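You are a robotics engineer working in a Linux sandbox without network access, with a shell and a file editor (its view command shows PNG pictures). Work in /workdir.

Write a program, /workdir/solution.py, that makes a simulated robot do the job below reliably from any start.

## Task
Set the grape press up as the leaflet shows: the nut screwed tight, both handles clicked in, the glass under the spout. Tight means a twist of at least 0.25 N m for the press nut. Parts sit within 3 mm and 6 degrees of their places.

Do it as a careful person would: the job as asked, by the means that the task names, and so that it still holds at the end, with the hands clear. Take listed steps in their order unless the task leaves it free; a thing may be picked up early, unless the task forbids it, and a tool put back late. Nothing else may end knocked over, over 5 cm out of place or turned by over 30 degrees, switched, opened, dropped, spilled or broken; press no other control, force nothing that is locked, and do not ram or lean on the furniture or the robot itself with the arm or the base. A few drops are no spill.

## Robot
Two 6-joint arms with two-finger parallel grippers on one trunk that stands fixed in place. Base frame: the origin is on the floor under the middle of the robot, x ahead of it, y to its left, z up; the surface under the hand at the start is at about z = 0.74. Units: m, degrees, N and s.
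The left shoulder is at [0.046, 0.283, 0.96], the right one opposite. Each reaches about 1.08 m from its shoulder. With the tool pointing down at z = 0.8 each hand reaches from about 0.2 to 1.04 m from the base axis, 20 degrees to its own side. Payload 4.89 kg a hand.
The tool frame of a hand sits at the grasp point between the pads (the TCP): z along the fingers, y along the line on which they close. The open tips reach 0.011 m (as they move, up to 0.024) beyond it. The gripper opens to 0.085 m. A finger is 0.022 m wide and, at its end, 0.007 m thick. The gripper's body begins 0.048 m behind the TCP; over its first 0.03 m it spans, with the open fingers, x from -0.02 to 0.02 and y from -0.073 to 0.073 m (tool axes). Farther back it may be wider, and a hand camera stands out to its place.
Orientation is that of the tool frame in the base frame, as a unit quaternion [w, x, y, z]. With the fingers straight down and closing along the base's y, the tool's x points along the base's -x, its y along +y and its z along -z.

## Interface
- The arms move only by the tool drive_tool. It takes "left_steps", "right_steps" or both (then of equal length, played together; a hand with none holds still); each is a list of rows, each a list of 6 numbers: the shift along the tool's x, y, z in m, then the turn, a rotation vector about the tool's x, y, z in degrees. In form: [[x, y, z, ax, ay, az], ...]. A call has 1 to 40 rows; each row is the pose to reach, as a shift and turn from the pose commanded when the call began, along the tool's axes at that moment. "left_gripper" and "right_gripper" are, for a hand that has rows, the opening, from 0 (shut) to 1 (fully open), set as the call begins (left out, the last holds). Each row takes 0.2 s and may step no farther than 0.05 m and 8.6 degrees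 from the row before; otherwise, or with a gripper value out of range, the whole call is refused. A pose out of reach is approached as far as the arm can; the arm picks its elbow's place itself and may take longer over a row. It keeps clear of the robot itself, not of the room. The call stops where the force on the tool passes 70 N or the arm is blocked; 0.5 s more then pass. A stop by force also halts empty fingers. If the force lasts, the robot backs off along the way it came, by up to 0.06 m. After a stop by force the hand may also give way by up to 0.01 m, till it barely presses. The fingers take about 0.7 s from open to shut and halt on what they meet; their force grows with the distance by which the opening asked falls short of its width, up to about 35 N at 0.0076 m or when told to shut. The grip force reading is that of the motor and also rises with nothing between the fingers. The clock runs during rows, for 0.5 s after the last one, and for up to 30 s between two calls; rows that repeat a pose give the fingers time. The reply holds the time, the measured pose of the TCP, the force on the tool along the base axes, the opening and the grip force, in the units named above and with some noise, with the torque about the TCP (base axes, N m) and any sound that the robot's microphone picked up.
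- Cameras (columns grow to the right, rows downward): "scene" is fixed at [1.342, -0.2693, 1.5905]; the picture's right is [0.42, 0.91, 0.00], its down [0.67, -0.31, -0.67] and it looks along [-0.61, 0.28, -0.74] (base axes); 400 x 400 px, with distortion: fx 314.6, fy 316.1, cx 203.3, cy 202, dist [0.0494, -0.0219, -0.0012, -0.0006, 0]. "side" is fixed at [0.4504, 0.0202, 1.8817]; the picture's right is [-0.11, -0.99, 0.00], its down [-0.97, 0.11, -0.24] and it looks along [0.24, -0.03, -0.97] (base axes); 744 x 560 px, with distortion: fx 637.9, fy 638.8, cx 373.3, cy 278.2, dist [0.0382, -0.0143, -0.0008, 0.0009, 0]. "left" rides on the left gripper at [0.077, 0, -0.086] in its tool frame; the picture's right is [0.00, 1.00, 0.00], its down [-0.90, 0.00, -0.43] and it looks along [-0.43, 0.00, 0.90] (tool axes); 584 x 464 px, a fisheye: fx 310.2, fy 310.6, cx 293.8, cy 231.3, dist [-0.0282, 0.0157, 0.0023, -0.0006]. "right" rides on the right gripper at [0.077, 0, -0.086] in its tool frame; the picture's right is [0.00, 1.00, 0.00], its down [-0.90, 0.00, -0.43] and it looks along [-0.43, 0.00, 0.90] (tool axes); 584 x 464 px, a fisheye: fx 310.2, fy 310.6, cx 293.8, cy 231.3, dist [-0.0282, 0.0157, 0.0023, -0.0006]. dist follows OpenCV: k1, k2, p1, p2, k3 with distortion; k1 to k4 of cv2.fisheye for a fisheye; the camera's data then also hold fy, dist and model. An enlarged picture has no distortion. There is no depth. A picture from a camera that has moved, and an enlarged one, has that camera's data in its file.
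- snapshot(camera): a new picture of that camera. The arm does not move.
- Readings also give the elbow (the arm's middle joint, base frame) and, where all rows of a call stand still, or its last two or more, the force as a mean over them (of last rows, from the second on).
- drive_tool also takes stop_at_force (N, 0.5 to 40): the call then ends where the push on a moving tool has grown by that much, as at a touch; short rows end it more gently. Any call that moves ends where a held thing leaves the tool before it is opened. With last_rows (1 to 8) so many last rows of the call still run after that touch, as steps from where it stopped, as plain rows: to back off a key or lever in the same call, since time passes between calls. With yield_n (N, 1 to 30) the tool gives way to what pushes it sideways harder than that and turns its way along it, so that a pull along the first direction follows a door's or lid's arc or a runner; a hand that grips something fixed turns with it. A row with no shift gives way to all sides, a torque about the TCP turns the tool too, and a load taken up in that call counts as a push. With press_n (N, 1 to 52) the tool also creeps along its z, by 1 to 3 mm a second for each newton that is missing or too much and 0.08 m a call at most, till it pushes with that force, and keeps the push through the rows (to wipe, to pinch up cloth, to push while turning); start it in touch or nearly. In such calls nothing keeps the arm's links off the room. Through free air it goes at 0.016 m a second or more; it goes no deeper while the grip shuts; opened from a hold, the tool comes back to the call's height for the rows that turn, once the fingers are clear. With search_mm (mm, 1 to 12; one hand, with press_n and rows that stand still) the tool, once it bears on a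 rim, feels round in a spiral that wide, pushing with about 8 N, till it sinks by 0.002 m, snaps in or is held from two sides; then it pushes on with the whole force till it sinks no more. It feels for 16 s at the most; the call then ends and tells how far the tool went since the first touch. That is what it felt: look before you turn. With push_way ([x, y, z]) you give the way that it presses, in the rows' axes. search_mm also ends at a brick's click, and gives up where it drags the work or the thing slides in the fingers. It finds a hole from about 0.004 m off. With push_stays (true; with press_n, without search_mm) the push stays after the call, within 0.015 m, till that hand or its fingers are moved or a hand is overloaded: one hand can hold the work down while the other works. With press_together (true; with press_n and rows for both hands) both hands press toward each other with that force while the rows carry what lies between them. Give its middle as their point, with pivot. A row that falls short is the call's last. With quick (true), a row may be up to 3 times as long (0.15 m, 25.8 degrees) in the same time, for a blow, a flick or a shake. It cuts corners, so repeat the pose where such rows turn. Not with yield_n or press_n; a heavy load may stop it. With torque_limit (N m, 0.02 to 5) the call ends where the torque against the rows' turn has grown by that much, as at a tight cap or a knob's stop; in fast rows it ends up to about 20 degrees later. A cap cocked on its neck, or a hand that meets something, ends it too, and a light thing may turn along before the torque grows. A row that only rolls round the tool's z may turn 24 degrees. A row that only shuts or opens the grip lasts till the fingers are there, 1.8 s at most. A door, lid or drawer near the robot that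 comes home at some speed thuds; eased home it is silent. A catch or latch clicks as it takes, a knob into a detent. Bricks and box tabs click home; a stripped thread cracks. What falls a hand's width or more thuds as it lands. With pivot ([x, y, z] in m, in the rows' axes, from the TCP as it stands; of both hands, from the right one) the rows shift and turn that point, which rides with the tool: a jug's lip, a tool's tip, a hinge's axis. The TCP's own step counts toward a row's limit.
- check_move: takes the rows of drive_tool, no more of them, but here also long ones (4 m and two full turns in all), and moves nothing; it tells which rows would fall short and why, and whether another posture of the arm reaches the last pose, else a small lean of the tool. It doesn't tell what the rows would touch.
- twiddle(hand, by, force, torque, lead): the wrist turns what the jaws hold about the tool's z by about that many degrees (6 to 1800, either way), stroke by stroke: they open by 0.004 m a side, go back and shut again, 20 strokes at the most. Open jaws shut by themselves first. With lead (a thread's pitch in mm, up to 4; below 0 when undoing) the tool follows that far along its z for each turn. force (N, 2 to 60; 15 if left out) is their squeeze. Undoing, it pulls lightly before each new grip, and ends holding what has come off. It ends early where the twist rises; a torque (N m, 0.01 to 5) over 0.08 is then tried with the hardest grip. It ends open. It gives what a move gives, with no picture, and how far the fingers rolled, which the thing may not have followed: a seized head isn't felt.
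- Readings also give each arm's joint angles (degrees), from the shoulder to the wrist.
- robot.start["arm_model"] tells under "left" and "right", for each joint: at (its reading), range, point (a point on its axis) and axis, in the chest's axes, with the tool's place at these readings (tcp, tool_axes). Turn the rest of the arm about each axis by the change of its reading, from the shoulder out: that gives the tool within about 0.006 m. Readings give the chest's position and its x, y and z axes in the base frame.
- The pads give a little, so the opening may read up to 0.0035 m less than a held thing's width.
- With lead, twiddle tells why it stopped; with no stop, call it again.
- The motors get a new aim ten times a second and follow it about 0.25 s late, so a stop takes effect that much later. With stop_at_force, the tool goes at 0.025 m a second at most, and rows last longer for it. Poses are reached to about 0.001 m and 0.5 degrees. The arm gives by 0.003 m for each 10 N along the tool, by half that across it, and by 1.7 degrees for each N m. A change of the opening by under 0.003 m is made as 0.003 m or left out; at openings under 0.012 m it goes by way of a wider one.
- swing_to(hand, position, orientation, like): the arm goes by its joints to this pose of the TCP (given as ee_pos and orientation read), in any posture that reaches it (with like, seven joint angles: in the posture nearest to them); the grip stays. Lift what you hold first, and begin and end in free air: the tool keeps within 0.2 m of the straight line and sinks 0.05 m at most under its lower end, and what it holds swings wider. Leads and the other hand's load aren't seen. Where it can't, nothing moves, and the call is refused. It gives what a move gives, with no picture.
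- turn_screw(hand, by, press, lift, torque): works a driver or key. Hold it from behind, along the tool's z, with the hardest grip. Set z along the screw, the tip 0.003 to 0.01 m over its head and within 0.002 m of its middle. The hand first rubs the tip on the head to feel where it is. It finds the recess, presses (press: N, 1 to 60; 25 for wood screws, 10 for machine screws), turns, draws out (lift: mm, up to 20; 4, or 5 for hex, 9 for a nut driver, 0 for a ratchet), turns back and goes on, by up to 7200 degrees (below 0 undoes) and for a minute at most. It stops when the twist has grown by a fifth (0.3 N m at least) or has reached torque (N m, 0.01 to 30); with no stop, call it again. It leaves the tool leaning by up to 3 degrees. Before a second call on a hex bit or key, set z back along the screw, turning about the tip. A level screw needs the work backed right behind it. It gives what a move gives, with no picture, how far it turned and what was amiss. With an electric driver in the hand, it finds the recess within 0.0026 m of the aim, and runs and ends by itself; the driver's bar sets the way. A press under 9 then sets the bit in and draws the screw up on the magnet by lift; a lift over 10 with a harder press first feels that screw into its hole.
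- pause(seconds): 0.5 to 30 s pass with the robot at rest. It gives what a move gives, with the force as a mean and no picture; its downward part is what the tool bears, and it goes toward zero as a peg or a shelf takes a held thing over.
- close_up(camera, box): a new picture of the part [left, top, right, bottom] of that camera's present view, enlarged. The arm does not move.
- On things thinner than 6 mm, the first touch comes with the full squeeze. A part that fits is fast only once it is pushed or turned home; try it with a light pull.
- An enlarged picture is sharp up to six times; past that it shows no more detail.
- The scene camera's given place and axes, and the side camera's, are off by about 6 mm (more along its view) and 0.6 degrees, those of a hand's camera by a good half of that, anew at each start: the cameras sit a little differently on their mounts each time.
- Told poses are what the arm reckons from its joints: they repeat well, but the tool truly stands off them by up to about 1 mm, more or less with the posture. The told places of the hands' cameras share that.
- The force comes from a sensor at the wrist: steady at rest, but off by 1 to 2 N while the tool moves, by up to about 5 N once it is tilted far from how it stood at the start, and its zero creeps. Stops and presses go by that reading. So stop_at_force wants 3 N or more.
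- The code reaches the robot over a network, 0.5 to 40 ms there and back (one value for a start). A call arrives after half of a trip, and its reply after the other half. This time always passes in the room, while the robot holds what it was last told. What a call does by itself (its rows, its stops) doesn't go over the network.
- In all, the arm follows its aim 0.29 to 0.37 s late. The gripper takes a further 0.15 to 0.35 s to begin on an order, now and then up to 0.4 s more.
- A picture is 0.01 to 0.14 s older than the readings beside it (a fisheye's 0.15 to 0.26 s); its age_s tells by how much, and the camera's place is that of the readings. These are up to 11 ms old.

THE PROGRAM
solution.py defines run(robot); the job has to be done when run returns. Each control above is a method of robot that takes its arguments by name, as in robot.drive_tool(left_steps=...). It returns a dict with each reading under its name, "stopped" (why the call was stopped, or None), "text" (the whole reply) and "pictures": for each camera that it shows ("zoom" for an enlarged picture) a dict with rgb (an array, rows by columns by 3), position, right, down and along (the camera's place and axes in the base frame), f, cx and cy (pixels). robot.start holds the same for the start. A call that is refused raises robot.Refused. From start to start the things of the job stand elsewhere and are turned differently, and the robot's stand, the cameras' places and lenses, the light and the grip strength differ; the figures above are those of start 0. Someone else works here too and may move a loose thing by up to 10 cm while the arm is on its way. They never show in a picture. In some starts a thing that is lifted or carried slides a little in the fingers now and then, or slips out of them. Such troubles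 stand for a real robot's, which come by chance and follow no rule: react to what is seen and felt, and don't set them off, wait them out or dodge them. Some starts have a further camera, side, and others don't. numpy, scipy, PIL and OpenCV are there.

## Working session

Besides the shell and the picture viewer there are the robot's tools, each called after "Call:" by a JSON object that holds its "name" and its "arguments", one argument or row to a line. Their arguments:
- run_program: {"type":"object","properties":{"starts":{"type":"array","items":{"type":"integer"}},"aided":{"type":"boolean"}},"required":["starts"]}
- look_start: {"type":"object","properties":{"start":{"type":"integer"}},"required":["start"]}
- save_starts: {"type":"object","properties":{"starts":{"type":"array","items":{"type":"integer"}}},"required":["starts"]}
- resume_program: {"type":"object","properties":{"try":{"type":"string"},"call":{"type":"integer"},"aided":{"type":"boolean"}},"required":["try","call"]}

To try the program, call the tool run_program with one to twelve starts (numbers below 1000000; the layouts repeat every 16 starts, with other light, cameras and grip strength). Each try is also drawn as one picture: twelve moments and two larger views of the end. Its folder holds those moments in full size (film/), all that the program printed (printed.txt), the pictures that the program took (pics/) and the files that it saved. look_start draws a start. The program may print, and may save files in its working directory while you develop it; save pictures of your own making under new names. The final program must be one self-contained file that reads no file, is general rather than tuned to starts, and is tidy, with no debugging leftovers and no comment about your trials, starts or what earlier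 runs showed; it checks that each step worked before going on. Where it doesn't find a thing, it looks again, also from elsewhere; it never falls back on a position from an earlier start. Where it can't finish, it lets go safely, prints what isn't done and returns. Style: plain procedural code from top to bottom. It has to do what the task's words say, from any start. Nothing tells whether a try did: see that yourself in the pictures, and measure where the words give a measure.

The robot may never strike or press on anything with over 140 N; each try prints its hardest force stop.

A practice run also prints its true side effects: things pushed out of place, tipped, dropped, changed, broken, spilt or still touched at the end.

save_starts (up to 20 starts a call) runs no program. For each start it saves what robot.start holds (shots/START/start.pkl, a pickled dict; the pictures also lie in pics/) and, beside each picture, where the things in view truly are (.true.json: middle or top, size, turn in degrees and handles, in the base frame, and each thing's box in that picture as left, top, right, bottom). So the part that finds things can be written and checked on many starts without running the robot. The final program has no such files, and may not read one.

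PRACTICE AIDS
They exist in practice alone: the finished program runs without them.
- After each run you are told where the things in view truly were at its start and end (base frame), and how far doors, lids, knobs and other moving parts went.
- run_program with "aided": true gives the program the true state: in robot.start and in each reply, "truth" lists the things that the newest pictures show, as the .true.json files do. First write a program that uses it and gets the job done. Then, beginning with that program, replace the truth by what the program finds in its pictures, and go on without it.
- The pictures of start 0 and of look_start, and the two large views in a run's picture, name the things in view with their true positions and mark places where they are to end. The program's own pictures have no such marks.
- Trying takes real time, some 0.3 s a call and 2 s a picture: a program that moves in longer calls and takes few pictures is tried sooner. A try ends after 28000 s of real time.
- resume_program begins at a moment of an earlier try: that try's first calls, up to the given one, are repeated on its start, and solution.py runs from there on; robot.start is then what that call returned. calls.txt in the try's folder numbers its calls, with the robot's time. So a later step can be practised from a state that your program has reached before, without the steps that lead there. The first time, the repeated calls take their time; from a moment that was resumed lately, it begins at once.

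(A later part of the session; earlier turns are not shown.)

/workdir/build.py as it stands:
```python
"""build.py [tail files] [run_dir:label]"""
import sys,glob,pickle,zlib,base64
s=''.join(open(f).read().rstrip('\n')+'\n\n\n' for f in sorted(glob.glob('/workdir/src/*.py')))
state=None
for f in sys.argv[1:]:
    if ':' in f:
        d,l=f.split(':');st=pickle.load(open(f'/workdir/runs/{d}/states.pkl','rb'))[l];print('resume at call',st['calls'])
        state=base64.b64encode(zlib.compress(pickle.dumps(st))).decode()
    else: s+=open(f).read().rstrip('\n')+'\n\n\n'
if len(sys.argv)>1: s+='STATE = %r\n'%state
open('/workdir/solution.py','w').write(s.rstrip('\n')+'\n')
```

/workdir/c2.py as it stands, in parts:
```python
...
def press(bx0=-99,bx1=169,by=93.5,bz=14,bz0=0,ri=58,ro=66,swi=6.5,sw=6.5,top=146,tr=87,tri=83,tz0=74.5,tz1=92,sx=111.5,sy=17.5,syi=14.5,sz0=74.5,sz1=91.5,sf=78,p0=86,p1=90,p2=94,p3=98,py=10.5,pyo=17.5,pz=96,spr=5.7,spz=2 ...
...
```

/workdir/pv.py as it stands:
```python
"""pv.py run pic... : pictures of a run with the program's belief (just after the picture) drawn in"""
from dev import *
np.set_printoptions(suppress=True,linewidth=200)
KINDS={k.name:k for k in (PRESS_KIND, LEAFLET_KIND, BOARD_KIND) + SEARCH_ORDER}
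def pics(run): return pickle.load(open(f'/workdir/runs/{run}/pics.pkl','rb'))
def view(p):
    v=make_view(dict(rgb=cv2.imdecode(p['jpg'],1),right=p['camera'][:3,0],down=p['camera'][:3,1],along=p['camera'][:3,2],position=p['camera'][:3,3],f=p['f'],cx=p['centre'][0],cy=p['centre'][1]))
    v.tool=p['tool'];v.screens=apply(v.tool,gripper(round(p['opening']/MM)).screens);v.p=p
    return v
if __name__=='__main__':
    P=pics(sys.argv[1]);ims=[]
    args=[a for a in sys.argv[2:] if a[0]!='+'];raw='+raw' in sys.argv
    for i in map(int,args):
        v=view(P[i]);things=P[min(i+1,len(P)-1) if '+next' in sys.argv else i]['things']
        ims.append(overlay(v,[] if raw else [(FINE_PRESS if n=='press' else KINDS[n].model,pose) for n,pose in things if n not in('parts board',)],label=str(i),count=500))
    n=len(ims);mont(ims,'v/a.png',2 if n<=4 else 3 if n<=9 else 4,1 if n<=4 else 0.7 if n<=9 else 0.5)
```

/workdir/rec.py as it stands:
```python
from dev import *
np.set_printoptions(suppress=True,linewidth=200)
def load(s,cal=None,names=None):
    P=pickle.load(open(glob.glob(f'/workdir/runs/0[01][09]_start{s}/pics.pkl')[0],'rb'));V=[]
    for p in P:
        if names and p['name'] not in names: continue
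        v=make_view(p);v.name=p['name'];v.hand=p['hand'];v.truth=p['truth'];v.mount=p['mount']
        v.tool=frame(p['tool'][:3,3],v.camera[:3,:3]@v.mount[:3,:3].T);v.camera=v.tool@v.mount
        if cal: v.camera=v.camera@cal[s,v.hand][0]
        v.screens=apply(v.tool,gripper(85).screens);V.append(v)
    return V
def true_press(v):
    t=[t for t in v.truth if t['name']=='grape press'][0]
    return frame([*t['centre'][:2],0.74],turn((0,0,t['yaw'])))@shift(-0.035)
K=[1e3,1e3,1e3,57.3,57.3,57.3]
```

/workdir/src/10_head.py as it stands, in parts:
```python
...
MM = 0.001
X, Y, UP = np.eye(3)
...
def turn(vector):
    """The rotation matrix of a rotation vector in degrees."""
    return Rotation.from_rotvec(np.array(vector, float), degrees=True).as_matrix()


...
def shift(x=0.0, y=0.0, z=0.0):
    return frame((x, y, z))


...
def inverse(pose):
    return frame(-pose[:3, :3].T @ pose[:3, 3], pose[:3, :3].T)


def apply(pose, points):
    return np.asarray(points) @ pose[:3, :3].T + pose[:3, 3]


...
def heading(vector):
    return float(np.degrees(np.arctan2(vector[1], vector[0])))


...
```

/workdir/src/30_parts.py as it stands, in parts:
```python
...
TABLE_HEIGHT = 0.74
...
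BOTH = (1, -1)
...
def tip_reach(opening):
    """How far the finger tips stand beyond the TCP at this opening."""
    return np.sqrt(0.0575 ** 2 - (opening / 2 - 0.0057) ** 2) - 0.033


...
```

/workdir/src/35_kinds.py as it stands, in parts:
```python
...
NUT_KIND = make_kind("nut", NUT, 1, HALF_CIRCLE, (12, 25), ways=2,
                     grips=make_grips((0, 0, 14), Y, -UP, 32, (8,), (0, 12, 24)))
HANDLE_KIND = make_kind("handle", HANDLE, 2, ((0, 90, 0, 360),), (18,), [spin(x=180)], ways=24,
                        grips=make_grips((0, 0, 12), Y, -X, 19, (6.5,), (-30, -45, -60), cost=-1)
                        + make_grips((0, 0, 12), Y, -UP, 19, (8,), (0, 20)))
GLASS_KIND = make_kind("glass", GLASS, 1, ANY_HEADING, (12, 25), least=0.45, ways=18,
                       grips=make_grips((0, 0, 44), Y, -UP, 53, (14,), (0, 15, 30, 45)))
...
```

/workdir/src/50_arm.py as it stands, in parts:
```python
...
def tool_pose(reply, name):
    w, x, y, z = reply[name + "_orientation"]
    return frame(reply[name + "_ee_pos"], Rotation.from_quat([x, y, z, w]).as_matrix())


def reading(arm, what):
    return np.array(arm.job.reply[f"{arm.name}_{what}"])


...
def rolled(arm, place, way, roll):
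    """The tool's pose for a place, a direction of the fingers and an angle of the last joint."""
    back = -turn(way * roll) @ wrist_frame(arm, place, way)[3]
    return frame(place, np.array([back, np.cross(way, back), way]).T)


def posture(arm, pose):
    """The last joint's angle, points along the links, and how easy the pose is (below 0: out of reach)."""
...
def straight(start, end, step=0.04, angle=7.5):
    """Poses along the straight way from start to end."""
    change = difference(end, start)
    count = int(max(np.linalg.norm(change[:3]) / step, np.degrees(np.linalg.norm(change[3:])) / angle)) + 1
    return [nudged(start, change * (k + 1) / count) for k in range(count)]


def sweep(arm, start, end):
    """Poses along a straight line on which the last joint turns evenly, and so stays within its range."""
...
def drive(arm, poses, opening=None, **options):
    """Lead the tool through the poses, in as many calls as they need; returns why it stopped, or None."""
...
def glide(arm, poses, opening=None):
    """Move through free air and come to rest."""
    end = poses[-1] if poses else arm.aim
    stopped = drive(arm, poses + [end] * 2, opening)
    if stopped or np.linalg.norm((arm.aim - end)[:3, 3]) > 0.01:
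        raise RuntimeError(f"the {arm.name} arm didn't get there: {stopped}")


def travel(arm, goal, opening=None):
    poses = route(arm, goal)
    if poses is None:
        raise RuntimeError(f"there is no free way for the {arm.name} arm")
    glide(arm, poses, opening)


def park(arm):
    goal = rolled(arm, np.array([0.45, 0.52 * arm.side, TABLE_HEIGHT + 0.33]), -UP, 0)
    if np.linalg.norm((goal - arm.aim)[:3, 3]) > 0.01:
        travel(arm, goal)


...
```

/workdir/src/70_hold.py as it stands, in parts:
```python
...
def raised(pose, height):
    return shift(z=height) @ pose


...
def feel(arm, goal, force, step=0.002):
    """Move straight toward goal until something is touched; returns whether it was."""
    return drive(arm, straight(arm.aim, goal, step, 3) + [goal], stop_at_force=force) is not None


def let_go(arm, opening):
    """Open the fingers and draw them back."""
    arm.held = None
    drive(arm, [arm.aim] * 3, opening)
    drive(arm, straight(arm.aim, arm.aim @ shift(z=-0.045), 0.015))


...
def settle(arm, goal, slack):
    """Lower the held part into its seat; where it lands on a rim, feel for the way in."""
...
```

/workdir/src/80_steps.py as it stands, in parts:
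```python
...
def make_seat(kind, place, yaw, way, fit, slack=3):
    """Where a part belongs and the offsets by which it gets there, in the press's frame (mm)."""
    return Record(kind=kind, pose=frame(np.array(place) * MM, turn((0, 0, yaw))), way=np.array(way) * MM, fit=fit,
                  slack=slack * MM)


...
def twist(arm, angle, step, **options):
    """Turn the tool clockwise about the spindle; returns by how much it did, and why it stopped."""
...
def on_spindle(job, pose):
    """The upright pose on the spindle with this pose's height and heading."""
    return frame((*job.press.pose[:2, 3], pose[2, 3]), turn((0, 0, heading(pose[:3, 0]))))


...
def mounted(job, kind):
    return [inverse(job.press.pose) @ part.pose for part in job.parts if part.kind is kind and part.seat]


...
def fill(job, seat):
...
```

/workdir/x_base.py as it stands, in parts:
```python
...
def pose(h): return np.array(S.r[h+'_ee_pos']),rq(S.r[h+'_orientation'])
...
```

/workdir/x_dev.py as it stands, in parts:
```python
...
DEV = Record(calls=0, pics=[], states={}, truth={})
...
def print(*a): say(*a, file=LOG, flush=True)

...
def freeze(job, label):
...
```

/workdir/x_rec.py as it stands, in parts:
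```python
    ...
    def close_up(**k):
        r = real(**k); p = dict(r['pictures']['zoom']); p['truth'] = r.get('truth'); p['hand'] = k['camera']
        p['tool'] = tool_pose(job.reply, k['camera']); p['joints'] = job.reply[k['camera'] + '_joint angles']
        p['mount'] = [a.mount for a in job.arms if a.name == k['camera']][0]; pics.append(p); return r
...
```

```bash
cd /workdir && for s in 1 2; do echo == $s; sed -n '/STATE nut/,$p' runs/016_start$s/log.txt | cut -c1-190 | head -70; done
```

```text
== 1
== STATE nut call 397 t 862.5
   (pic 110 call 400 t=870) 
   (pic 111 call 402 t=874) 
examined handle [794.7 301.7 761.5] yaw -138.7 tilt 89.9 [0.79 0.87]
plan -0.24 0.2 [[0.5, -0.0, -0.866, 0.02], [0.0, -1.0, 0.0, 0.0], [-0.866, -0.0, -0.5, 0.018]]
   (pic 112 call 404 t=879) 
before taking [794.8 301.5 761.7] yaw 44.1 tilt 90.2 0.83
   [406 drive_tool: stopped in row 9 (left hand): the force on the tool changed by as much as was asked | []]
grip 0.0187 24.7 [ 0.6 -0.2 -0.2]
   (pic 113 call 411 t=895) TRUE held off (tool axes) [-0.7  0.7  2.4] tilt 1 (thought 0)
in hand [ 0.1  0.3  0.   0.  -0.  -0.4] 0.51 [-0.1  0.2  2.  -0.  -0.7 -0. ] 0.79
   (pic 114 call 412 t=895) TRUE held off (tool axes) [-0.6  0.5  0.4] tilt 1 (thought 1)
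press [-0.3  0.3 -0.9  0.  -0.1  0.2] 0.65
   (pic 115 call 414 t=897) TRUE held off (tool axes) [-0.2 -0.1  0.1] tilt 0 (thought 1)
in hand [ 0.   0.  -0.  -0.   0.1 -0.1] 0.79 [ 0.1  0.1 -0.2 -0.   0.4 -0.1] 0.78
   (pic 116 call 415 t=897) TRUE held off (tool axes) [-0.2 -0.1  0.1] tilt 0 (thought 1)
press [ 0.4 -0.2  0.3  0.1  0.   0. ] 0.65
   [417 drive_tool: stopped in row 22 (left hand): the force on the tool changed by as much as was asked | []]
touch 1.1 [ 0.1 -1.6 -1.4]
push 12 -3.5 [ 0.3 -0.9 11.1] [-0.21 -0.44  0.15]
   [419 drive_tool:  | ['heard: snap']]
push 22 -12.9 [ 1.3 -1.1 16.5] [-0.26 -0.5   0.14]
push 32 -26.8 [-14.2   6.4  23.7] [-0.24 -0.59  0.22]
False [-15.    5.8  19. ] -27.0
   (pic 117 call 425 t=918) 
   (pic 118 call 427 t=922) 
examined handle [646.9 -45.1 946.2] yaw 155.8 tilt 5.4 [0.3 0.2]
MOUNTED handle [ 49.7 -18.8 212.8] yaw -30.1 tilt 1.3
   (pic 119 call 429 t=927) 
   (pic 120 call 431 t=929) 
   (pic 121 call 433 t=931) 
   (pic 122 call 435 t=933) 
   (pic 123 call 437 t=935) 
   (pic 124 call 439 t=937) 
   (pic 125 call 442 t=942) 
   (pic 126 call 444 t=944) 
   (pic 127 call 446 t=947) 
   (pic 128 call 448 t=949) 
   (pic 129 call 450 t=951) 
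   (pic 130 call 452 t=953) 
   (pic 131 call 455 t=965) 
   (pic 132 call 457 t=967) 
   (pic 133 call 459 t=969) 
   (pic 134 call 461 t=971) 
   (pic 135 call 463 t=974) 
   (pic 136 call 465 t=976) 
   (pic 137 call 468 t=981) 
   (pic 138 call 470 t=983) 
   (pic 139 call 472 t=985) 
   (pic 140 call 474 t=987) 
   (pic 141 call 476 t=989) 
   (pic 142 call 478 t=992) 
found handle [356.3 -50.  756.7] yaw 55.3 tilt 79.1 0.55
   (pic 143 call 481 t=1004) 
   (pic 144 call 483 t=1008) 
examined handle [354.  -56.4 747. ] yaw 66.4 tilt 84.9 [0.18 0.15]
   (pic 145 call 485 t=1012) 
   (pic 146 call 487 t=1014) 
   (pic 147 call 489 t=1016) 
   (pic 148 call 491 t=1019) 
   (pic 149 call 493 t=1022) 
   (pic 150 call 495 t=1024) 
   (pic 151 call 497 t=1027) 
   (pic 152 call 499 t=1029) 
   (pic 153 call 501 t=1031) 
   (pic 154 call 503 t=1033) 
   (pic 155 call 506 t=1038) 
   (pic 156 call 508 t=1040) 
   (pic 157 call 510 t=1042) 
   (pic 158 call 512 t=1045) 
== 2
== STATE nut call 371 t 836.8
   (pic 101 call 374 t=845) 
   (pic 102 call 376 t=849) 
examined handle [691.  281.1 761.6] yaw 162.7 tilt 89.8 [0.92 0.87]
plan 0.14 0.2 [[0.5, -0.0, -0.866, 0.02], [0.0, -1.0, 0.0, 0.0], [-0.866, -0.0, -0.5, 0.018]]
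   (pic 103 call 378 t=856) 
before taking [691.2 281.  761.3] yaw -15.8 tilt 89.8 0.94
   [380 drive_tool: stopped in row 9 (left hand): the force on the tool changed by as much as was asked | []]
grip 0.0187 25.0 [ 0.2 -0.1 -0.4]
   (pic 104 call 384 t=870) TRUE held off (tool axes) [-0.6  0.2  2.1] tilt 0 (thought 0)
in hand [ 0.1 -0.4  0.  -0.   0.1  0.3] 0.7 [-0.7 -0.2  2.2  0.1  0.1 -0.1] 0.88
   (pic 105 call 385 t=870) TRUE held off (tool axes) [ 0.1  0.4 -0.1] tilt 0 (thought 0)
press [-0.  -0.3 -0.3 -0.  -0.   0.2] 0.71
   (pic 106 call 387 t=872) TRUE held off (tool axes) [ 0.3  0.1 -0.3] tilt 0 (thought 0)
in hand [-0.  0. -0.  0. -0. -0.] 0.86 [-0.   0.   0.   0.  -0.1 -0. ] 0.86
   (pic 107 call 388 t=872) TRUE held off (tool axes) [ 0.3  0.1 -0.3] tilt 0 (thought 0)
press [ 0.4  0.1 -0.3 -0.  -0.   0. ] 0.64
   [390 drive_tool: stopped in row 21 (left hand): the force on the tool changed by as much as was asked | []]
touch 2.0 [ 2.7 -1.9 -4.3]
push 12 -4.5 [ 2.7 -1.6  7.8] [-0.22 -0.77  0.16]
   [392 drive_tool:  | ['heard: snap']]
push 22 -22.0 [-11.2   2.9   3.1] [-0.14 -0.56  0.17]
SETBACK the handle has slipped out of the fingers
SETBACK the left arm didn't get there: None
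   (pic 108 call 396 t=890) 
   (pic 109 call 398 t=893) 
   (pic 110 call 400 t=895) 
   (pic 111 call 402 t=897) 
   (pic 112 call 404 t=899) 
   (pic 113 call 406 t=902) 
   (pic 114 call 409 t=907) 
   (pic 115 call 411 t=909) 
   (pic 116 call 413 t=911) 
   (pic 117 call 415 t=914) 
   (pic 118 call 417 t=916) 
   (pic 119 call 419 t=918) 
found handle [744.9 253.2 761.4] yaw -163.5 tilt 90.4 0.79
   (pic 120 call 422 t=931) 
   (pic 121 call 424 t=935) 
examined handle [745.1 253.3 761.7] yaw -168.0 tilt 90.2 [0.84 0.84]
plan 0.17 0.2 [[0.5, -0.0, -0.866, 0.02], [0.0, -1.0, 0.0, 0.0], [-0.866, -0.0, -0.5, 0.018]]
   (pic 122 call 427 t=942) 
before taking [745.  253.7 762. ] yaw 10.7 tilt 90.0 0.86
grip 0.0187 24.5 [ 0.  -0.4 -0.5]
   (pic 123 call 433 t=957) TRUE held off (tool axes) [-5.2  1.   6.8] tilt 27 (thought 0)
in hand [ 0.   0.2  0.   0.  -0.2 -0.5] 0.4 [-1.5  0.2  3.8 -0.1 -0.   0.5] 0.54
   (pic 124 call 434 t=957) TRUE held off (tool axes) [-3.6  0.8  3. ] tilt 27 (thought 0)
press [ 2.5 -0.8  0.  -0.   0.  -0.2] 0.73
   (pic 125 call 436 t=959) TRUE held off (tool axes) [-16.9   0.1  -5.6] tilt 59 (thought 0)
in hand [-0.   0.3 -0.   0.   0.1 -0.9] 0.27 [ 1.9  0.2  0.5  0.   8.3 -0.7] 0.29
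   (pic 126 call 437 t=959) TRUE held off (tool axes) [-16.8  -0.2  -5.6] tilt 59 (thought 1)
press [ 0.3  0.   0.  -0.  -0.   0. ] 0.63
   [439 drive_tool: stopped in row 5 (left hand): the force on the tool changed by as much as was asked | []]
touch 18.3 [ 2.1 -2.4 -4.3]
   [440 drive_tool: stopped in row 2 (left hand): the held thing left the tool | ['the left tool went since the first touch: [-0.0065, 0.0035, -0.013]', 'heard: thud']]
SETBACK the handle has slipped out of the fingers
   (pic 127 call 442 t=969) 
   (pic 128 call 444 t=971) 
   (pic 129 call 446 t=973) 
   (pic 130 call 448 t=975) 
found handle [ 551.4 -159.5  760.3] yaw 75.8 tilt 90.7 0.8
   (pic 131 call 451 t=984) 
   (pic 132 call 453 t=988) 
examined handle [ 551.  -159.2  761.2] yaw -10.7 tilt 90.2 [0.86 0.55]
plan 0.06 0.2 [[0.5, -0.0, -0.866, 0.02], [0.0, -1.0, 0.0, 0.0], [-0.866, -0.0, -0.5, 0.018]]
   (pic 133 call 456 t=996) 
before taking [ 551.1 -159.5  761.3] yaw 166.3 tilt 90.0 0.9
grip 0.0187 24.8 [-1.3 -0.9  0. ]
   (pic 134 call 462 t=1011) TRUE held off (tool axes) [ 1.8 -0.4 -2.7] tilt 11 (thought 0)
in hand [ 0.2  0.2  0.1  0.   0.  -0.7] 0.62 [ 1.4  0.2 -2.1 -0.  10.  -0.6] 0.74
```

```bash
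cd /workdir && cat > x_s2.py <<'EOF'
def tr(arm):
    r = arm.job.robot.close_up(camera='scene', box=[150, 150, 250, 250])
    return [(t['name'][-5:], t['centre'], t['yaw'], t['tilt']) for t in r['truth'] if t['name'] in ('press nut', 'grape press') or 'handle' in t['name'] and t['centre'][2] > 0.9]

def screw(arm, seat, goal):
    nut, job, grip = arm.held, arm.job, NUT_KIND.grips[0]
    settle(arm, goal, seat.slack)
    for k in range(14):
        nut.pose = on_spindle(job, nut.pose)
        arm.held = None
        drive(arm, [arm.aim] * 2, grip.width + 0.01)
        tools = [nut.pose @ alike @ grip.pose for alike in NUT_KIND.alike]
        tool = min(tools, key=lambda tool: abs(posture(arm, tool).roll + 75))
        clear = raised(arm.aim, 0.024)
        glide(arm, straight(arm.aim, clear, 0.012) + [clear] + sweep(arm, clear, raised(tool, 0.024)) + [raised(tool, 0.024)])
        feel(arm, tool, 6, 0.004)
        zero = reading(arm, "torque")[2]
        drive(arm, [arm.aim] * 4, 0)
        arm.held, arm.grasp = nut, inverse(arm.aim) @ nut.pose
        print("regrip", arm.opening, round(posture(arm, arm.aim).roll), reading(arm, "wrist_force"), reading(arm, "torque"))
        z = arm.aim[2, 3]
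        turned, stopped = twist(arm, 160, 8 if nut.pose[2, 3] > TABLE_HEIGHT + 0.2065 else 2.5, press_n=3, torque_limit=0.15)
        print("stroke", round(turned), round((arm.aim[2, 3] - z) * 1000, 1), round((nut.pose[2, 3] - TABLE_HEIGHT) * 1000, 1), reading(arm, "torque"), reading(arm, "wrist_force"), round(posture(arm, arm.aim).roll))
        if stopped:
            print(tr(arm))
            for _ in range(24):
                twist(arm, 1.0, 1.1)
                print("fine", round(heading(tool_pose(job.reply, arm.name)[:3, 0]), 2), round(heading(arm.aim[:3, 0]), 2), reading(arm, "torque"), reading(arm, "wrist_force"), tr(arm))
                if reading(arm, "torque")[2] - zero > 0.7:
                    break
            return

def click(arm, seat, goal):
    settle(arm, goal, seat.slack)
    part = arm.held
    let_go(arm, 0.03)
    print('let go', tr(arm))
    top = arm.job.press.pose @ seat.pose @ shift(z=0.026 + tip_reach(0))
    part.pose = arm.job.press.pose @ seat.pose
    tool = rolled(arm, top[:3, 3], -UP, posture(arm, arm.aim).roll)
    travel(arm, raised(tool, 0.02), 0)
    feel(arm, raised(tool, -0.003), 3, 0.001)
    print('touch', (arm.aim - tool)[:3, 3] * 1000, reading(arm, "wrist_force"))
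    for force in (4, 8, 12, 16, 20, 25, 30):
        drive(arm, [arm.aim] * 4, press_n=force)
        print("push", force, ((arm.aim - tool)[:3, 3] * 1000).round(1), reading(arm, "wrist_force"), reading(arm, "torque"))
    glide(arm, straight(arm.aim, raised(tool, 0.02), 0.005))
    feel(arm, raised(tool, -0.003), 3, 0.001)
    print('touch', (arm.aim - tool)[:3, 3] * 1000, reading(arm, "wrist_force"), tr(arm))

def script(job):
    fill(job, make_seat(NUT_KIND, (0, 0, 213), 0, [(0, 0, 40), (0, 0, 18)], screw, 4))
    freeze(job, "nut")
    nut = mounted(job, NUT_KIND)[0]
    for side in BOTH:
        fill(job, make_seat(HANDLE_KIND, apply(nut, (0.048 * side, 0, 0.036)) / MM, 0, [(0, 0, 45), (0, 0, 19)], click, 9))
    freeze(job, "handles")
    fill(job, make_seat(GLASS_KIND, (133, 0, 14), 0, [(20, 0, 40), (12, 0, 4)], slide))
    print(DEV.last_truth)
    for arm in job.arms:
        park(arm)
EOF
sed -i 's/GLASS_KIND = make_kind("glass", GLASS, 1, ANY_HEADING, (12, 25), least=0.45/GLASS_KIND = make_kind("glass", GLASS, 1, ANY_HEADING, (12, 25), least=0.38/' src/35_kinds.py
python build.py x_dev.py x_s2.py 016_start0:plate
```

```text
resume at call 398
```

Call:
{"name": "resume_program", "arguments": {
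  "try": "016_start0",
  "call": 398,
  "aided": true
}}

```text
start 0: the program ran to its end; ended at 1307 s after 288 calls; force stops 0; side effects: none; picture: runs/018_start0/film.png
truly, at the start (base frame, m): grape press middle [0.666, -0.011, 0.853], turned 177.0 degrees; half round board middle [0.611, 0.258, 0.759], turned 96.0 degrees; half round board middle [0.622, -0.211, 0.764], turned -40.0 degrees; notched block middle [0.823, 0.386, 0.761], turned 0.0 degrees; notched block middle [0.761, -0.249, 0.761], turned 66.0 degrees; notched block middle [0.819, 0.333, 0.761], turned -172.0 degrees; notched block middle [0.908, -0.163, 0.761], turned 131.0 degrees; thrust plate middle [0.635, 0.381, 0.761], turned -88.0 degrees; brass grate middle [0.78, -0.352, 0.771], turned -90.0 degrees; tasting glass middle [0.618, -0.375, 0.773], turned -168.0 degrees; press nut middle [0.857, -0.39, 0.764], turned -173.0 degrees; press handle middle [0.919, 0.285, 0.761], turned 116.0 degrees; press handle middle [0.88, 0.233, 0.761], turned 163.0 degrees; pale press parts board middle [0.785, 0.278, 0.754], turned -89.0 degrees; dark press parts board middle [0.78, -0.282, 0.752], turned -90.0 degrees
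truly, at the end (base frame, m): grape press middle [0.666, -0.011, 0.853], turned 177.0 degrees; half round board middle [0.702, 0.017, 0.884], turned -3.0 degrees; half round board middle [0.699, -0.044, 0.884], turned 177.0 degrees; notched block middle [0.703, 0.013, 0.915], turned -3.0 degrees; notched block middle [0.674, -0.012, 0.902], turned 86.0 degrees; notched block middle [0.699, -0.04, 0.915], turned 176.0 degrees; notched block middle [0.728, -0.016, 0.902], turned -94.0 degrees; thrust plate middle [0.701, -0.014, 0.934], turned -114.0 degrees; brass grate middle [0.61, -0.008, 0.837], turned -3.0 degrees; tasting glass middle [0.618, -0.375, 0.773], turned -168.0 degrees; press nut middle [0.701, -0.013, 0.956], turned 123.0 degrees; press handle middle [0.919, 0.285, 0.762], turned 116.0 degrees; press handle middle [0.727, -0.053, 0.979], turned 145.0 degrees; dark press parts board middle [0.78, -0.282, 0.752], turned -90.0 degrees; pale press parts board middle [0.785, 0.278, 0.754], turned -89.0 degrees
ne 1303, in fill
    raise RuntimeError(f"the {seat.kind.name} isn't in place")
RuntimeError: the handle isn't in place
```

```bash
cd /workdir && cat runs/018_start0/log.txt | cut -c1-230 | grep -v "^   (pic [0-9]* call [0-9]* t=[0-9]*) $" | tail -n +30 | head -120
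```

```text
stroke 160 -0.9 206.5 [ 0.04 -0.05  0.06] [-2.7  0.9  2.6] 45
regrip 0.0304 -135 [-0.1  0.2 -0.3] [ 0.02 -0.08  0.01]
stroke 160 -1.2 205.3 [-0.05  0.08  0.06] [0.8 0.6 3.1] 25
regrip 0.0304 -155 [-0.2 -0.8 -0.3] [-0.02 -0.02  0.  ]
stroke 160 -0.9 204.4 [-0.03 -0.01  0.07] [-0.1 -0.7  2.4] 5
regrip 0.0304 5 [-0.1  0.7  2. ] [ 0.07 -0.03 -0.01]
stroke 160 -1.3 203.2 [-0.04 -0.14 -0.03] [ 0.6 -0.6  2.1] 165
regrip 0.0304 -14 [-0.5  1.2 -0.1] [0.01 0.09 0.05]
stroke 160 -1.1 202.1 [-0.12 -0.08  0.06] [ 3.  -0.9  2.6] 145
regrip 0.0304 -35 [-0.5 -0.3 -0.5] [ 0.17 -0.1   0.01]
stroke 160 -1.2 200.9 [ 0.06 -0.17  0.03] [ 0.5 -0.4  2.2] 126
regrip 0.0304 -55 [-1.  -0.1  0.2] [-0.06 -0.08  0.01]
   [505 drive_tool: stopped in row 9 (right hand): the torque grew by the amount asked | []]
stroke 119 -0.9 200.0 [ 0.02  0.04 -0.23] [1. 0. 1.] 64
[('press', [0.666, -0.011, 0.853], 177.0, 0), ('s nut', [0.701, -0.013, 0.956], 138.0, 0)]
fine 138.06 137.31 [-0.14  0.23  0.2 ] [ 0.2 -0.1  1.3] [('press', [0.666, -0.011, 0.853], 177.0, 0), ('s nut', [0.701, -0.013, 0.956], 138.0, 0)]
fine 136.93 136.46 [-0.07  0.03  0.31] [ 0.5  0.2 -0.3] [('press', [0.666, -0.011, 0.853], 177.0, 0), ('s nut', [0.701, -0.013, 0.956], 137.0, 0)]
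fine 135.8 135.55 [-0.14  0.14  0.29] [0.  0.  0.1] [('press', [0.666, -0.011, 0.853], 177.0, 0), ('s nut', [0.701, -0.013, 0.956], 136.0, 0)]
fine 134.97 134.65 [-0.11  0.17  0.3 ] [-0.3 -0.3  0.6] [('press', [0.666, -0.011, 0.853], 177.0, 0), ('s nut', [0.701, -0.013, 0.956], 136.0, 0)]
fine 133.99 133.74 [ 0.09 -0.19  0.33] [-0.6 -0.3 -0.4] [('press', [0.666, -0.011, 0.853], 177.0, 0), ('s nut', [0.701, -0.013, 0.956], 135.0, 0)]
fine 132.97 132.8 [-0.08  0.08  0.34] [-0.5 -0.2  0.2] [('press', [0.666, -0.011, 0.853], 177.0, 0), ('s nut', [0.701, -0.013, 0.956], 134.0, 0)]
fine 131.99 131.85 [ 0.02 -0.08  0.35] [ 0.9  0.2 -0.2] [('press', [0.666, -0.011, 0.853], 177.0, 0), ('s nut', [0.701, -0.013, 0.956], 133.0, 0)]
fine 131.07 130.9 [-0.09  0.18  0.34] [ 0.6  0.1 -0.1] [('press', [0.666, -0.011, 0.853], 177.0, 0), ('s nut', [0.701, -0.013, 0.956], 132.0, 0)]
fine 130.1 129.95 [-0.08  0.03  0.36] [ 0.6  0.2 -0.1] [('press', [0.666, -0.011, 0.853], 177.0, 0), ('s nut', [0.701, -0.013, 0.956], 131.0, 0)]
fine 129.18 129.01 [-0.05  0.25  0.37] [ 0.3 -0.1  0.2] [('press', [0.666, -0.011, 0.853], 177.0, 0), ('s nut', [0.701, -0.013, 0.956], 130.0, 0)]
fine 128.05 128.02 [0.04 0.24 0.38] [-0.6 -1.1  1.1] [('press', [0.666, -0.011, 0.853], 177.0, 0), ('s nut', [0.701, -0.013, 0.956], 130.0, 0)]
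fine 127.28 127.08 [ 0.06 -0.09  0.42] [-0.7 -0.8  0.5] [('press', [0.666, -0.011, 0.853], 177.0, 0), ('s nut', [0.701, -0.013, 0.956], 129.0, 0)]
fine 126.25 126.13 [-0.01  0.14  0.44] [ 0.9 -0.2  0.3] [('press', [0.666, -0.011, 0.853], 177.0, 0), ('s nut', [0.701, -0.013, 0.956], 128.0, 0)]
fine 125.23 125.15 [-0.07  0.17  0.47] [ 0.6 -0.2  0.3] [('press', [0.666, -0.011, 0.853], 177.0, 0), ('s nut', [0.701, -0.013, 0.956], 127.0, 0)]
fine 124.21 124.17 [-0.05  0.15  0.46] [-0.6 -0.6  1. ] [('press', [0.666, -0.011, 0.853], 177.0, 0), ('s nut', [0.701, -0.013, 0.956], 126.0, 0)]
fine 123.28 123.19 [ 0.01 -0.11  0.49] [ 0.7  0.1 -0.4] [('press', [0.666, -0.011, 0.853], 177.0, 0), ('s nut', [0.701, -0.013, 0.956], 125.0, 0)]
fine 122.36 122.24 [-0.05  0.15  0.52] [ 0.8 -0.1 -0.1] [('press', [0.666, -0.011, 0.853], 177.0, 0), ('s nut', [0.701, -0.013, 0.956], 125.0, 0)]
fine 121.18 121.22 [ 0.03 -0.05  0.54] [-0.8 -0.6  0.3] [('press', [0.666, -0.011, 0.853], 177.0, 0), ('s nut', [0.701, -0.013, 0.956], 124.0, 0)]
fine 120.41 120.27 [0.05 0.08 0.56] [-0.9 -0.9  0.8] [('press', [0.666, -0.011, 0.853], 177.0, 0), ('s nut', [0.701, -0.013, 0.956], 124.0, 0)]
fine 119.07 119.22 [ 0.15 -0.21  0.48] [-0.3 -0.7 -0.5] [('press', [0.666, -0.011, 0.853], 177.0, 0), ('s nut', [0.701, -0.013, 0.956], 123.0, 0)]
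fine 118.41 118.27 [ 0.1  -0.19  0.47] [ 0.2 -0.2 -0.6] [('press', [0.666, -0.011, 0.853], 177.0, 0), ('s nut', [0.701, -0.013, 0.956], 123.0, 0)]
fine 117.07 117.22 [0.   0.1  0.42] [ 2.4  2.7 -0.2] [('press', [0.666, -0.011, 0.853], 177.0, 0), ('s nut', [0.701, -0.013, 0.956], 123.0, 0)]
fine 116.4 116.26 [0.03 0.1  0.43] [ 2.8  2.2 -0.7] [('press', [0.666, -0.011, 0.853], 177.0, 0), ('s nut', [0.701, -0.013, 0.956], 123.0, 0)]
fine 115.32 115.28 [ 0.03 -0.03  0.48] [ 0.3 -0.3 -0.5] [('press', [0.666, -0.011, 0.853], 177.0, 0), ('s nut', [0.701, -0.013, 0.956], 123.0, 0)]
examined nut [701.1 -12.7 944.1] yaw -57.3 tilt 0.1 [0.71 0.7 ]
MOUNTED nut [  0.1  -0.  203.6] yaw 125.7 tilt 0.1
== STATE nut call 560 t 1082.8
examined handle [879.8 231.9 761.8] yaw 161.5 tilt 90.0 [0.84 0.79]
plan 0.15 0.2 [[0.5, -0.0, -0.866, 0.02], [0.0, -1.0, 0.0, 0.0], [-0.866, -0.0, -0.5, 0.018]]
before taking [879.6 231.4 761.7] yaw -15.0 tilt 89.8 0.85
grip 0.0187 34.7 [-0.1 -3.5  0.7]
   (pic 12 call 573 t=1113) TRUE held off (tool axes) [0.7 0.1 0.1] tilt 0 (thought 0)
in hand [-0.   0.4 -0.   0.  -0.  -0.4] 0.81 [-0.2  0.3  0.3 -0.1  0.1 -0.1] 0.82
   (pic 13 call 574 t=1113) TRUE held off (tool axes) [ 0.8 -0.3  0.1] tilt 0 (thought 0)
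press [0. 0. 0. 0. 0. 0.] 0.0
   (pic 14 call 576 t=1115) TRUE held off (tool axes) [ 0.1 -0.2 -0.1] tilt 0 (thought 0)
in hand [-0.  -0.2  0.  -0.   0.1  0.7] 0.78 [-0.  -0.2  0.  -0.   0.2  0.7] 0.78
   (pic 15 call 577 t=1115) TRUE held off (tool axes) [ 0.1 -0.1 -0.1] tilt 0 (thought 1)
press [0. 0. 0. 0. 0. 0.] 0.0
   [579 drive_tool: stopped in row 22 (left hand): the force on the tool changed by as much as was asked | []]
touch 1.1 [-0.3 -0.3  2. ]
let go [('press', [0.666, -0.011, 0.853], 177.0, 0), ('s nut', [0.701, -0.013, 0.956], 123.0, 0), ('andle', [0.727, -0.053, 0.98], 167.0, 0)]
   [584 drive_tool: stopped in row 25 (left hand): the force on the tool changed by as much as was asked | []]
touch [ 0.28807884 -0.36010382  0.12210555] [ 0.1 -2.   0.7]
push 4 [ 0.3 -0.5  0.1] [ 0.1 -1.9  4. ] [0.28 0.03 0.05]
push 8 [ 0.3 -0.5  0. ] [-0.2 -1.7  7.1] [0.27 0.03 0.05]
push 12 [ 0.3 -0.6 -0.1] [-0.1 -1.6 10.7] [0.28 0.06 0.05]
   [588 drive_tool:  | ['heard: snap']]
push 16 [ 0.1 -0.6 -1.1] [-0.9 -1.2 14.5] [0.28 0.1  0.06]
push 20 [ 0.1 -0.6 -1.2] [-0.4 -1.  19.2] [0.23 0.06 0.04]
push 25 [-0.  -0.6 -1.2] [-0.7 -0.8 24.8] [0.23 0.07 0.04]
push 30 [-0.  -0.6 -1.2] [-0.7 -0.7 30.2] [0.25 0.13 0.05]
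SETBACK the left arm didn't get there: None
examined handle [727.1 -53.3 980.5] yaw -179.0 tilt 0.1 [0.68 0.65]
plan 0.52 0.0 [[-1.0, 0.0, 0.0, 0.0], [0.0, 1.0, 0.0, 0.0], [0.0, 0.0, -1.0, 0.028]]
before taking [727.1 -53.  980.1] yaw 18.7 tilt 0.1 0.8
grip 0.0187 34.9 [-0.1 -0.3  0.5]
   [603 drive_tool:  | ['heard: pop']]
   (pic 19 call 605 t=1174) TRUE held off (tool axes) [-0.2  0.3  7.1] tilt 1 (thought 0)
in hand [-0.   0.4  0.   0.1  0.1 -0.1] 0.22 [-0.2  0.   6.7  0.5  0.4 -0.1] 0.72
   (pic 20 call 606 t=1174) TRUE held off (tool axes) [0.  0.3 0.4] tilt 1 (thought 1)
press [ 0.  -0.4 -0.2  0.1 -0.  -0.1] 0.72
   (pic 21 call 608 t=1176) TRUE held off (tool axes) [ 0.1 -0.5 -0.1] tilt 0 (thought 0)
in hand [ 0.  -0.   0.   0.   0.1 -0. ] 0.75 [-0.1 -0.   0.1  0.1  0.2 -0. ] 0.75
   (pic 22 call 609 t=1176) TRUE held off (tool axes) [ 0.1 -0.4 -0.1] tilt 0 (thought 0)
press [ 0.1  0.3 -0.1  0.  -0.   0.1] 0.74
   [611 drive_tool: stopped in row 23 (right hand): the force on the tool changed by as much as was asked | []]
touch 1.3 [0.6 0.1 0.6]
let go [('press', [0.666, -0.011, 0.853], 177.0, 0), ('s nut', [0.701, -0.013, 0.956], 123.0, 0), ('andle', [0.727, -0.054, 0.98], 161.0, 0)]
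   [616 drive_tool: stopped in row 22 (right hand): the force on the tool changed by as much as was asked | []]
touch [-0.26759157 -0.56483608  0.83969566] [ 0.5 -0.3  1.3]
push 4 [-0.2 -0.6  0.7] [ 0.4 -0.2  4.2] [-0.02  0.06  0.01]
push 8 [-0.1 -0.6  0.6] [ 0.2 -0.3  8.1] [-0.03  0.06  0.  ]
push 12 [ 0.  -0.5  0.5] [-0.1 -0.4 11.5] [-0.03  0.09  0.01]
   [620 drive_tool:  | ['heard: snap']]
push 16 [ 0.  -0.5 -0.7] [-0.9 -1.3 15.9] [-0.01  0.1   0.02]
push 20 [-0.1 -0.4 -0.8] [-1.4 -1.3 21.2] [-0.02  0.12  0.01]
push 25 [ 0.  -0.5 -0.8] [-1.9 -1.3 25. ] [-0.08  0.11  0.02]
push 30 [ 0.  -0.5 -0.8] [-2.4 -1.8 30. ] [-0.06  0.09  0.03]
SETBACK the right arm didn't get there: None
examined handle [727.3 -53.4 980.3] yaw 176.1 tilt 0.2 [0.79 0.78]
plan 0.51 0.0 [[-1.0, 0.0, 0.0, 0.0], [0.0, 1.0, 0.0, 0.0], [0.0, 0.0, -1.0, 0.028]]
before taking [727.3 -53.2 980.6] yaw 27.8 tilt 0.1 0.84
grip 0.0187 35.0 [0.1 0.1 0. ]
   [634 drive_tool:  | ['heard: pop']]
   (pic 26 call 636 t=1226) TRUE held off (tool axes) [-0.6 -0.2  8.2] tilt 0 (thought 0)
in hand [ 0.   0.5  0.   0.  -0.  -0. ] 0.21 [-0.2  0.1  7.9  0.   0.   0.1] 0.74
   (pic 27 call 637 t=1226) TRUE held off (tool axes) [-0.4 -0.3  0.3] tilt 0 (thought 0)
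press [-0.2 -0.2  0.1  0.   0.  -0.1] 0.74
   (pic 28 call 639 t=1228) TRUE held off (tool axes) [-0.1 -0.2  1. ] tilt 0 (thought 0)
in hand [-0.   0.   0.   0.   0.1 -0. ] 0.74 [-0.1  0.   0.1  0.   0.1 -0. ] 0.74
   (pic 29 call 640 t=1228) TRUE held off (tool axes) [-0.1 -0.2  1. ] tilt 0 (thought 0)
press [ 0.4  0.1  0.1 -0.  -0.   0.1] 0.71
   [642 drive_tool: stopped in row 21 (right hand): the force on the tool changed by as much as was asked | []]
touch 1.2 [ 0.3 -0.1  0.4]
let go [('press', [0.666, -0.011, 0.853], 177.0, 0), ('s nut', [0.701, -0.013, 0.956], 123.0, 0), ('andle', [0.727, -0.054, 0.98], 146.0, 0)]
   [647 drive_tool: stopped in row 24 (right hand): the force on the tool changed by as much as was asked | []]
touch [0.47119403 0.01465994 0.73003437] [ 0.7 -0.2  0.6]
push 4 [0.6 0.  0.6] [ 0.4 -0.3  4.4] [0.   0.07 0.02]
push 8 [0.6 0.1 0.5] [ 0.1 -0.3  7.5] [0.   0.07 0.01]
push 12 [0.7 0.1 0.3] [ 0.  -0.5 12.9] [-0.01  0.12  0.01]
   [651 drive_tool:  | ['heard: snap']]
push 16 [ 0.9  0.2 -0.8] [-0.8 -0.7 15. ] [0.   0.08 0.02]
push 20 [ 0.9  0.3 -0.9] [-1.3 -1.1 20.2] [-0.03  0.12  0.01]
push 25 [ 0.9  0.3 -0.9] [-1.7 -1.6 23.6] [-0.01  0.13  0.02]
```

```bash
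cd /workdir
cat d1.py d5.py x_rec.py
```

```text
from rec import *
KINDS=[
make_kind('half round board',HALF_BOARD,2,leans=(10,20)),
make_kind('thrust plate',PLATE,1,((0,0,0,1),),(9,17)),
make_kind('press nut',NUT,1,((0,0,0,180),),(12,25)),
make_kind('stand',STAND,2,((0,0,0,1),)),
make_kind('notched block',BLOCK,4,((0,0,0,180),),(10,),[spin(x=a) for a in (90,180,270)]),
make_kind('press handle',HANDLE,2,((0,90,0,360),),(18,),[spin(x=180)]),
make_kind('brass grate',HOLDER,1,((0,0,0,180),),least=0.3),
make_kind('tasting glass',GLASS,1,((0,0,0,1),),(12,25),least=0.3)]
KB=make_kind('parts board',BOARD,2,((0,0,0,180),))
KL=make_kind('press leaflet',LEAFLET,1,((0,0,-30,30),))
KP=make_kind('grape press',PRESS,1,least=0.1)
cal=pickle.load(open('cal.pkl','rb'))
def truths(V):
    T={}
    for v in V:
        for t in v.truth: T[t['name'],tuple(t['centre'])]=t
    return list(T.values())
def rep(things,T):
    for th in things:
        m=apply(th.pose,th.model.middle);c=[(np.linalg.norm((m-tt['centre'])[:2]),i) for i,tt in enumerate(T) if th.kind.name in tt['name']]
        d,i=min(c) if c else (9,0)
        bad=(d>0.004 or abs(angle_between(th.pose[:3,2],UP)-T[i]['tilt'])>9) and th.kind.name not in('stand','press leaflet')
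        print('%s %.2f%s'%(th.kind.name.split()[-1],th.support,' !![%s d=%.0f tilt %s]'%(show(th.pose),d*1000,T[i]['tilt']) if bad else ''),end='; ')
if __name__=='__main__':
  for s in map(int,sys.argv[1:]):
    t=time.time();V=load(s,cal,names=['survey','find']);T=truths(V);F=[v for v in V if v.name=='find'];V=[v for v in V if v.name=='survey'];print('\n==',s)
    for v in F:
        v.camera=v.tool@v.mount
        vol=edge_volume([v],np.array([0.35,-0.35,0.74]),np.array([1.0,0.35,0.89]),0.004)
        th=pick_out([v],vol,KP,(0.74,),1,[])
        print('press %.2f'%th[0].support,(difference(th[0].pose,true_press(v))*K).round(0)[[0,1,5]],end='; ')
    press=Record(model=PRESS,pose=cal[s,'left'][1]);py=press.pose[1,3]
    lo,hi=np.array([0.34,py-0.55,0.74]),np.array([1.1,py+0.55,0.81])
    vol=edge_volume(V,lo,hi,0.003,[press])
    big=pick_out(V,vol,KL,(0.74,),1,[press]);boards=pick_out(V,vol,KB,(0.74,),2,[press]+big);rep(big+boards,T)
    vol=edge_volume(V,lo,hi,0.002,[press]+big);found=[]
    for k in KINDS:
        new=pick_out(V,vol,k,(0.74,0.752),k.count,[press]+big+boards+found)
        for th in new: erase(vol,th)
        found+=new;rep(new,T)
        if len(new)<k.count: print('MISSING',k.name,end='; ')
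    print('%.1f s'%(time.time()-t),flush=True)
    pickle.dump([(th.kind.name,th.pose) for th in big+boards+found],open(f'found{s}.pkl','wb'))
# overlay of survey views round the holder/handles
from pv import *
def show_at(run,idx,pt,out,r=0.05,items=()):
    P=pics(run);ims=[]
    for i in idx:
        v=view(P[i]);u=project(v,np.array(pt))
        if in_picture(v,u,10):
            im=cv2.cvtColor(v.rgb,cv2.COLOR_RGB2BGR);h=int(r*v.f/0.38)
            im=cv2.getRectSubPix(im,(2*h,2*h),tuple(map(float,u)));ims.append(cv2.resize(im,(300,300),interpolation=cv2.INTER_CUBIC)[::-1,::-1])
    return ims[:4]
ims=[]
for run,pt in (('016_start2',(0.662,-0.299,0.76)),('011_start6',(0.737,-0.262,0.76)),('016_start1',(0.883,0.3,0.756)),('011_start6',(0.885,0.295,0.75))):
    a=show_at(run,range(1,13),pt,None);ims+=a+[np.zeros((300,300,3),np.uint8)]*(4-len(a))
mont(ims,'v/a.png',4)
import pickle, time
def truth_pose(t):
    return frame([*t['centre'][:2], TABLE_HEIGHT], turn((0, 0, t['yaw'])))

def run(robot):
    np.set_printoptions(suppress=True, linewidth=200)
    job = Record(robot=robot, reply=robot.start, things=[Record(model=TABLE, pose=shift(z=TABLE_HEIGHT))])
    job.arms = [make_arm(job, n) for n in ('left', 'right')]
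    truth = robot.start['truth']
    truth = truth['things'] if isinstance(truth, dict) else truth
    pt = [t for t in truth if t['name'] == 'grape press'][0]
    press = truth_pose(pt) @ shift(-0.035)
    job.things.append(Record(model=PRESS, pose=press))
    job.things.append(Record(model=LEAFLET, pose=frame([0.83, 0.2, TABLE_HEIGHT])))
    pics = []
    real = robot.close_up
    class R: pass
    proxy = R(); proxy.drive_tool = robot.drive_tool; proxy.start = robot.start
    def close_up(**k):
        r = real(**k); p = dict(r['pictures']['zoom']); p['truth'] = r.get('truth'); p['hand'] = k['camera']
        p['tool'] = tool_pose(job.reply, k['camera']); p['joints'] = job.reply[k['camera'] + '_joint angles']
        p['mount'] = [a.mount for a in job.arms if a.name == k['camera']][0]; pics.append(p); return r
    proxy.close_up = close_up; job.robot = proxy
    def shot(arm, name, *a):
        look(arm, *a); pics[-1]['name'] = name
    for arm in job.arms: park(arm)
    for arm in job.arms[::-1]:
        s = arm.side
        for x in (0.6,):
            travel(arm, vantage(arm, np.array([x + 0.06, 0.03 * s, TABLE_HEIGHT + 0.1]), 0.42, 0, 12)); shot(arm, 'find')
        c = apply(press, [0.02, 0, 0.11])
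        for p in vantages(arm, c, 0.3, (12, 32, 55), 6):
            try:
                travel(arm, p); shot(arm, 'press', c, 0.125)
            except RuntimeError as e: print(arm.name, e)
        for x, y in ((0.47, 0.2), (0.62, 0.2), (0.77, 0.2), (0.77, 0.36), (0.62, 0.36), (0.47, 0.36)):
            try:
                goal = next(g for g in (vantage(arm, np.array([x + 0.07, pt['centre'][1] + s * y, TABLE_HEIGHT]), 0.39, 0, sl) for sl in (12, 17, 22, 27, 32)) if posture(arm, g).ease > 0.2)
                travel(arm, goal); shot(arm, 'survey')
            except RuntimeError as e: print(arm.name, x, y, e)
        park(arm)
    print(job.reply['time'])
    pickle.dump(pics, open('pics.pkl', 'wb'))
```

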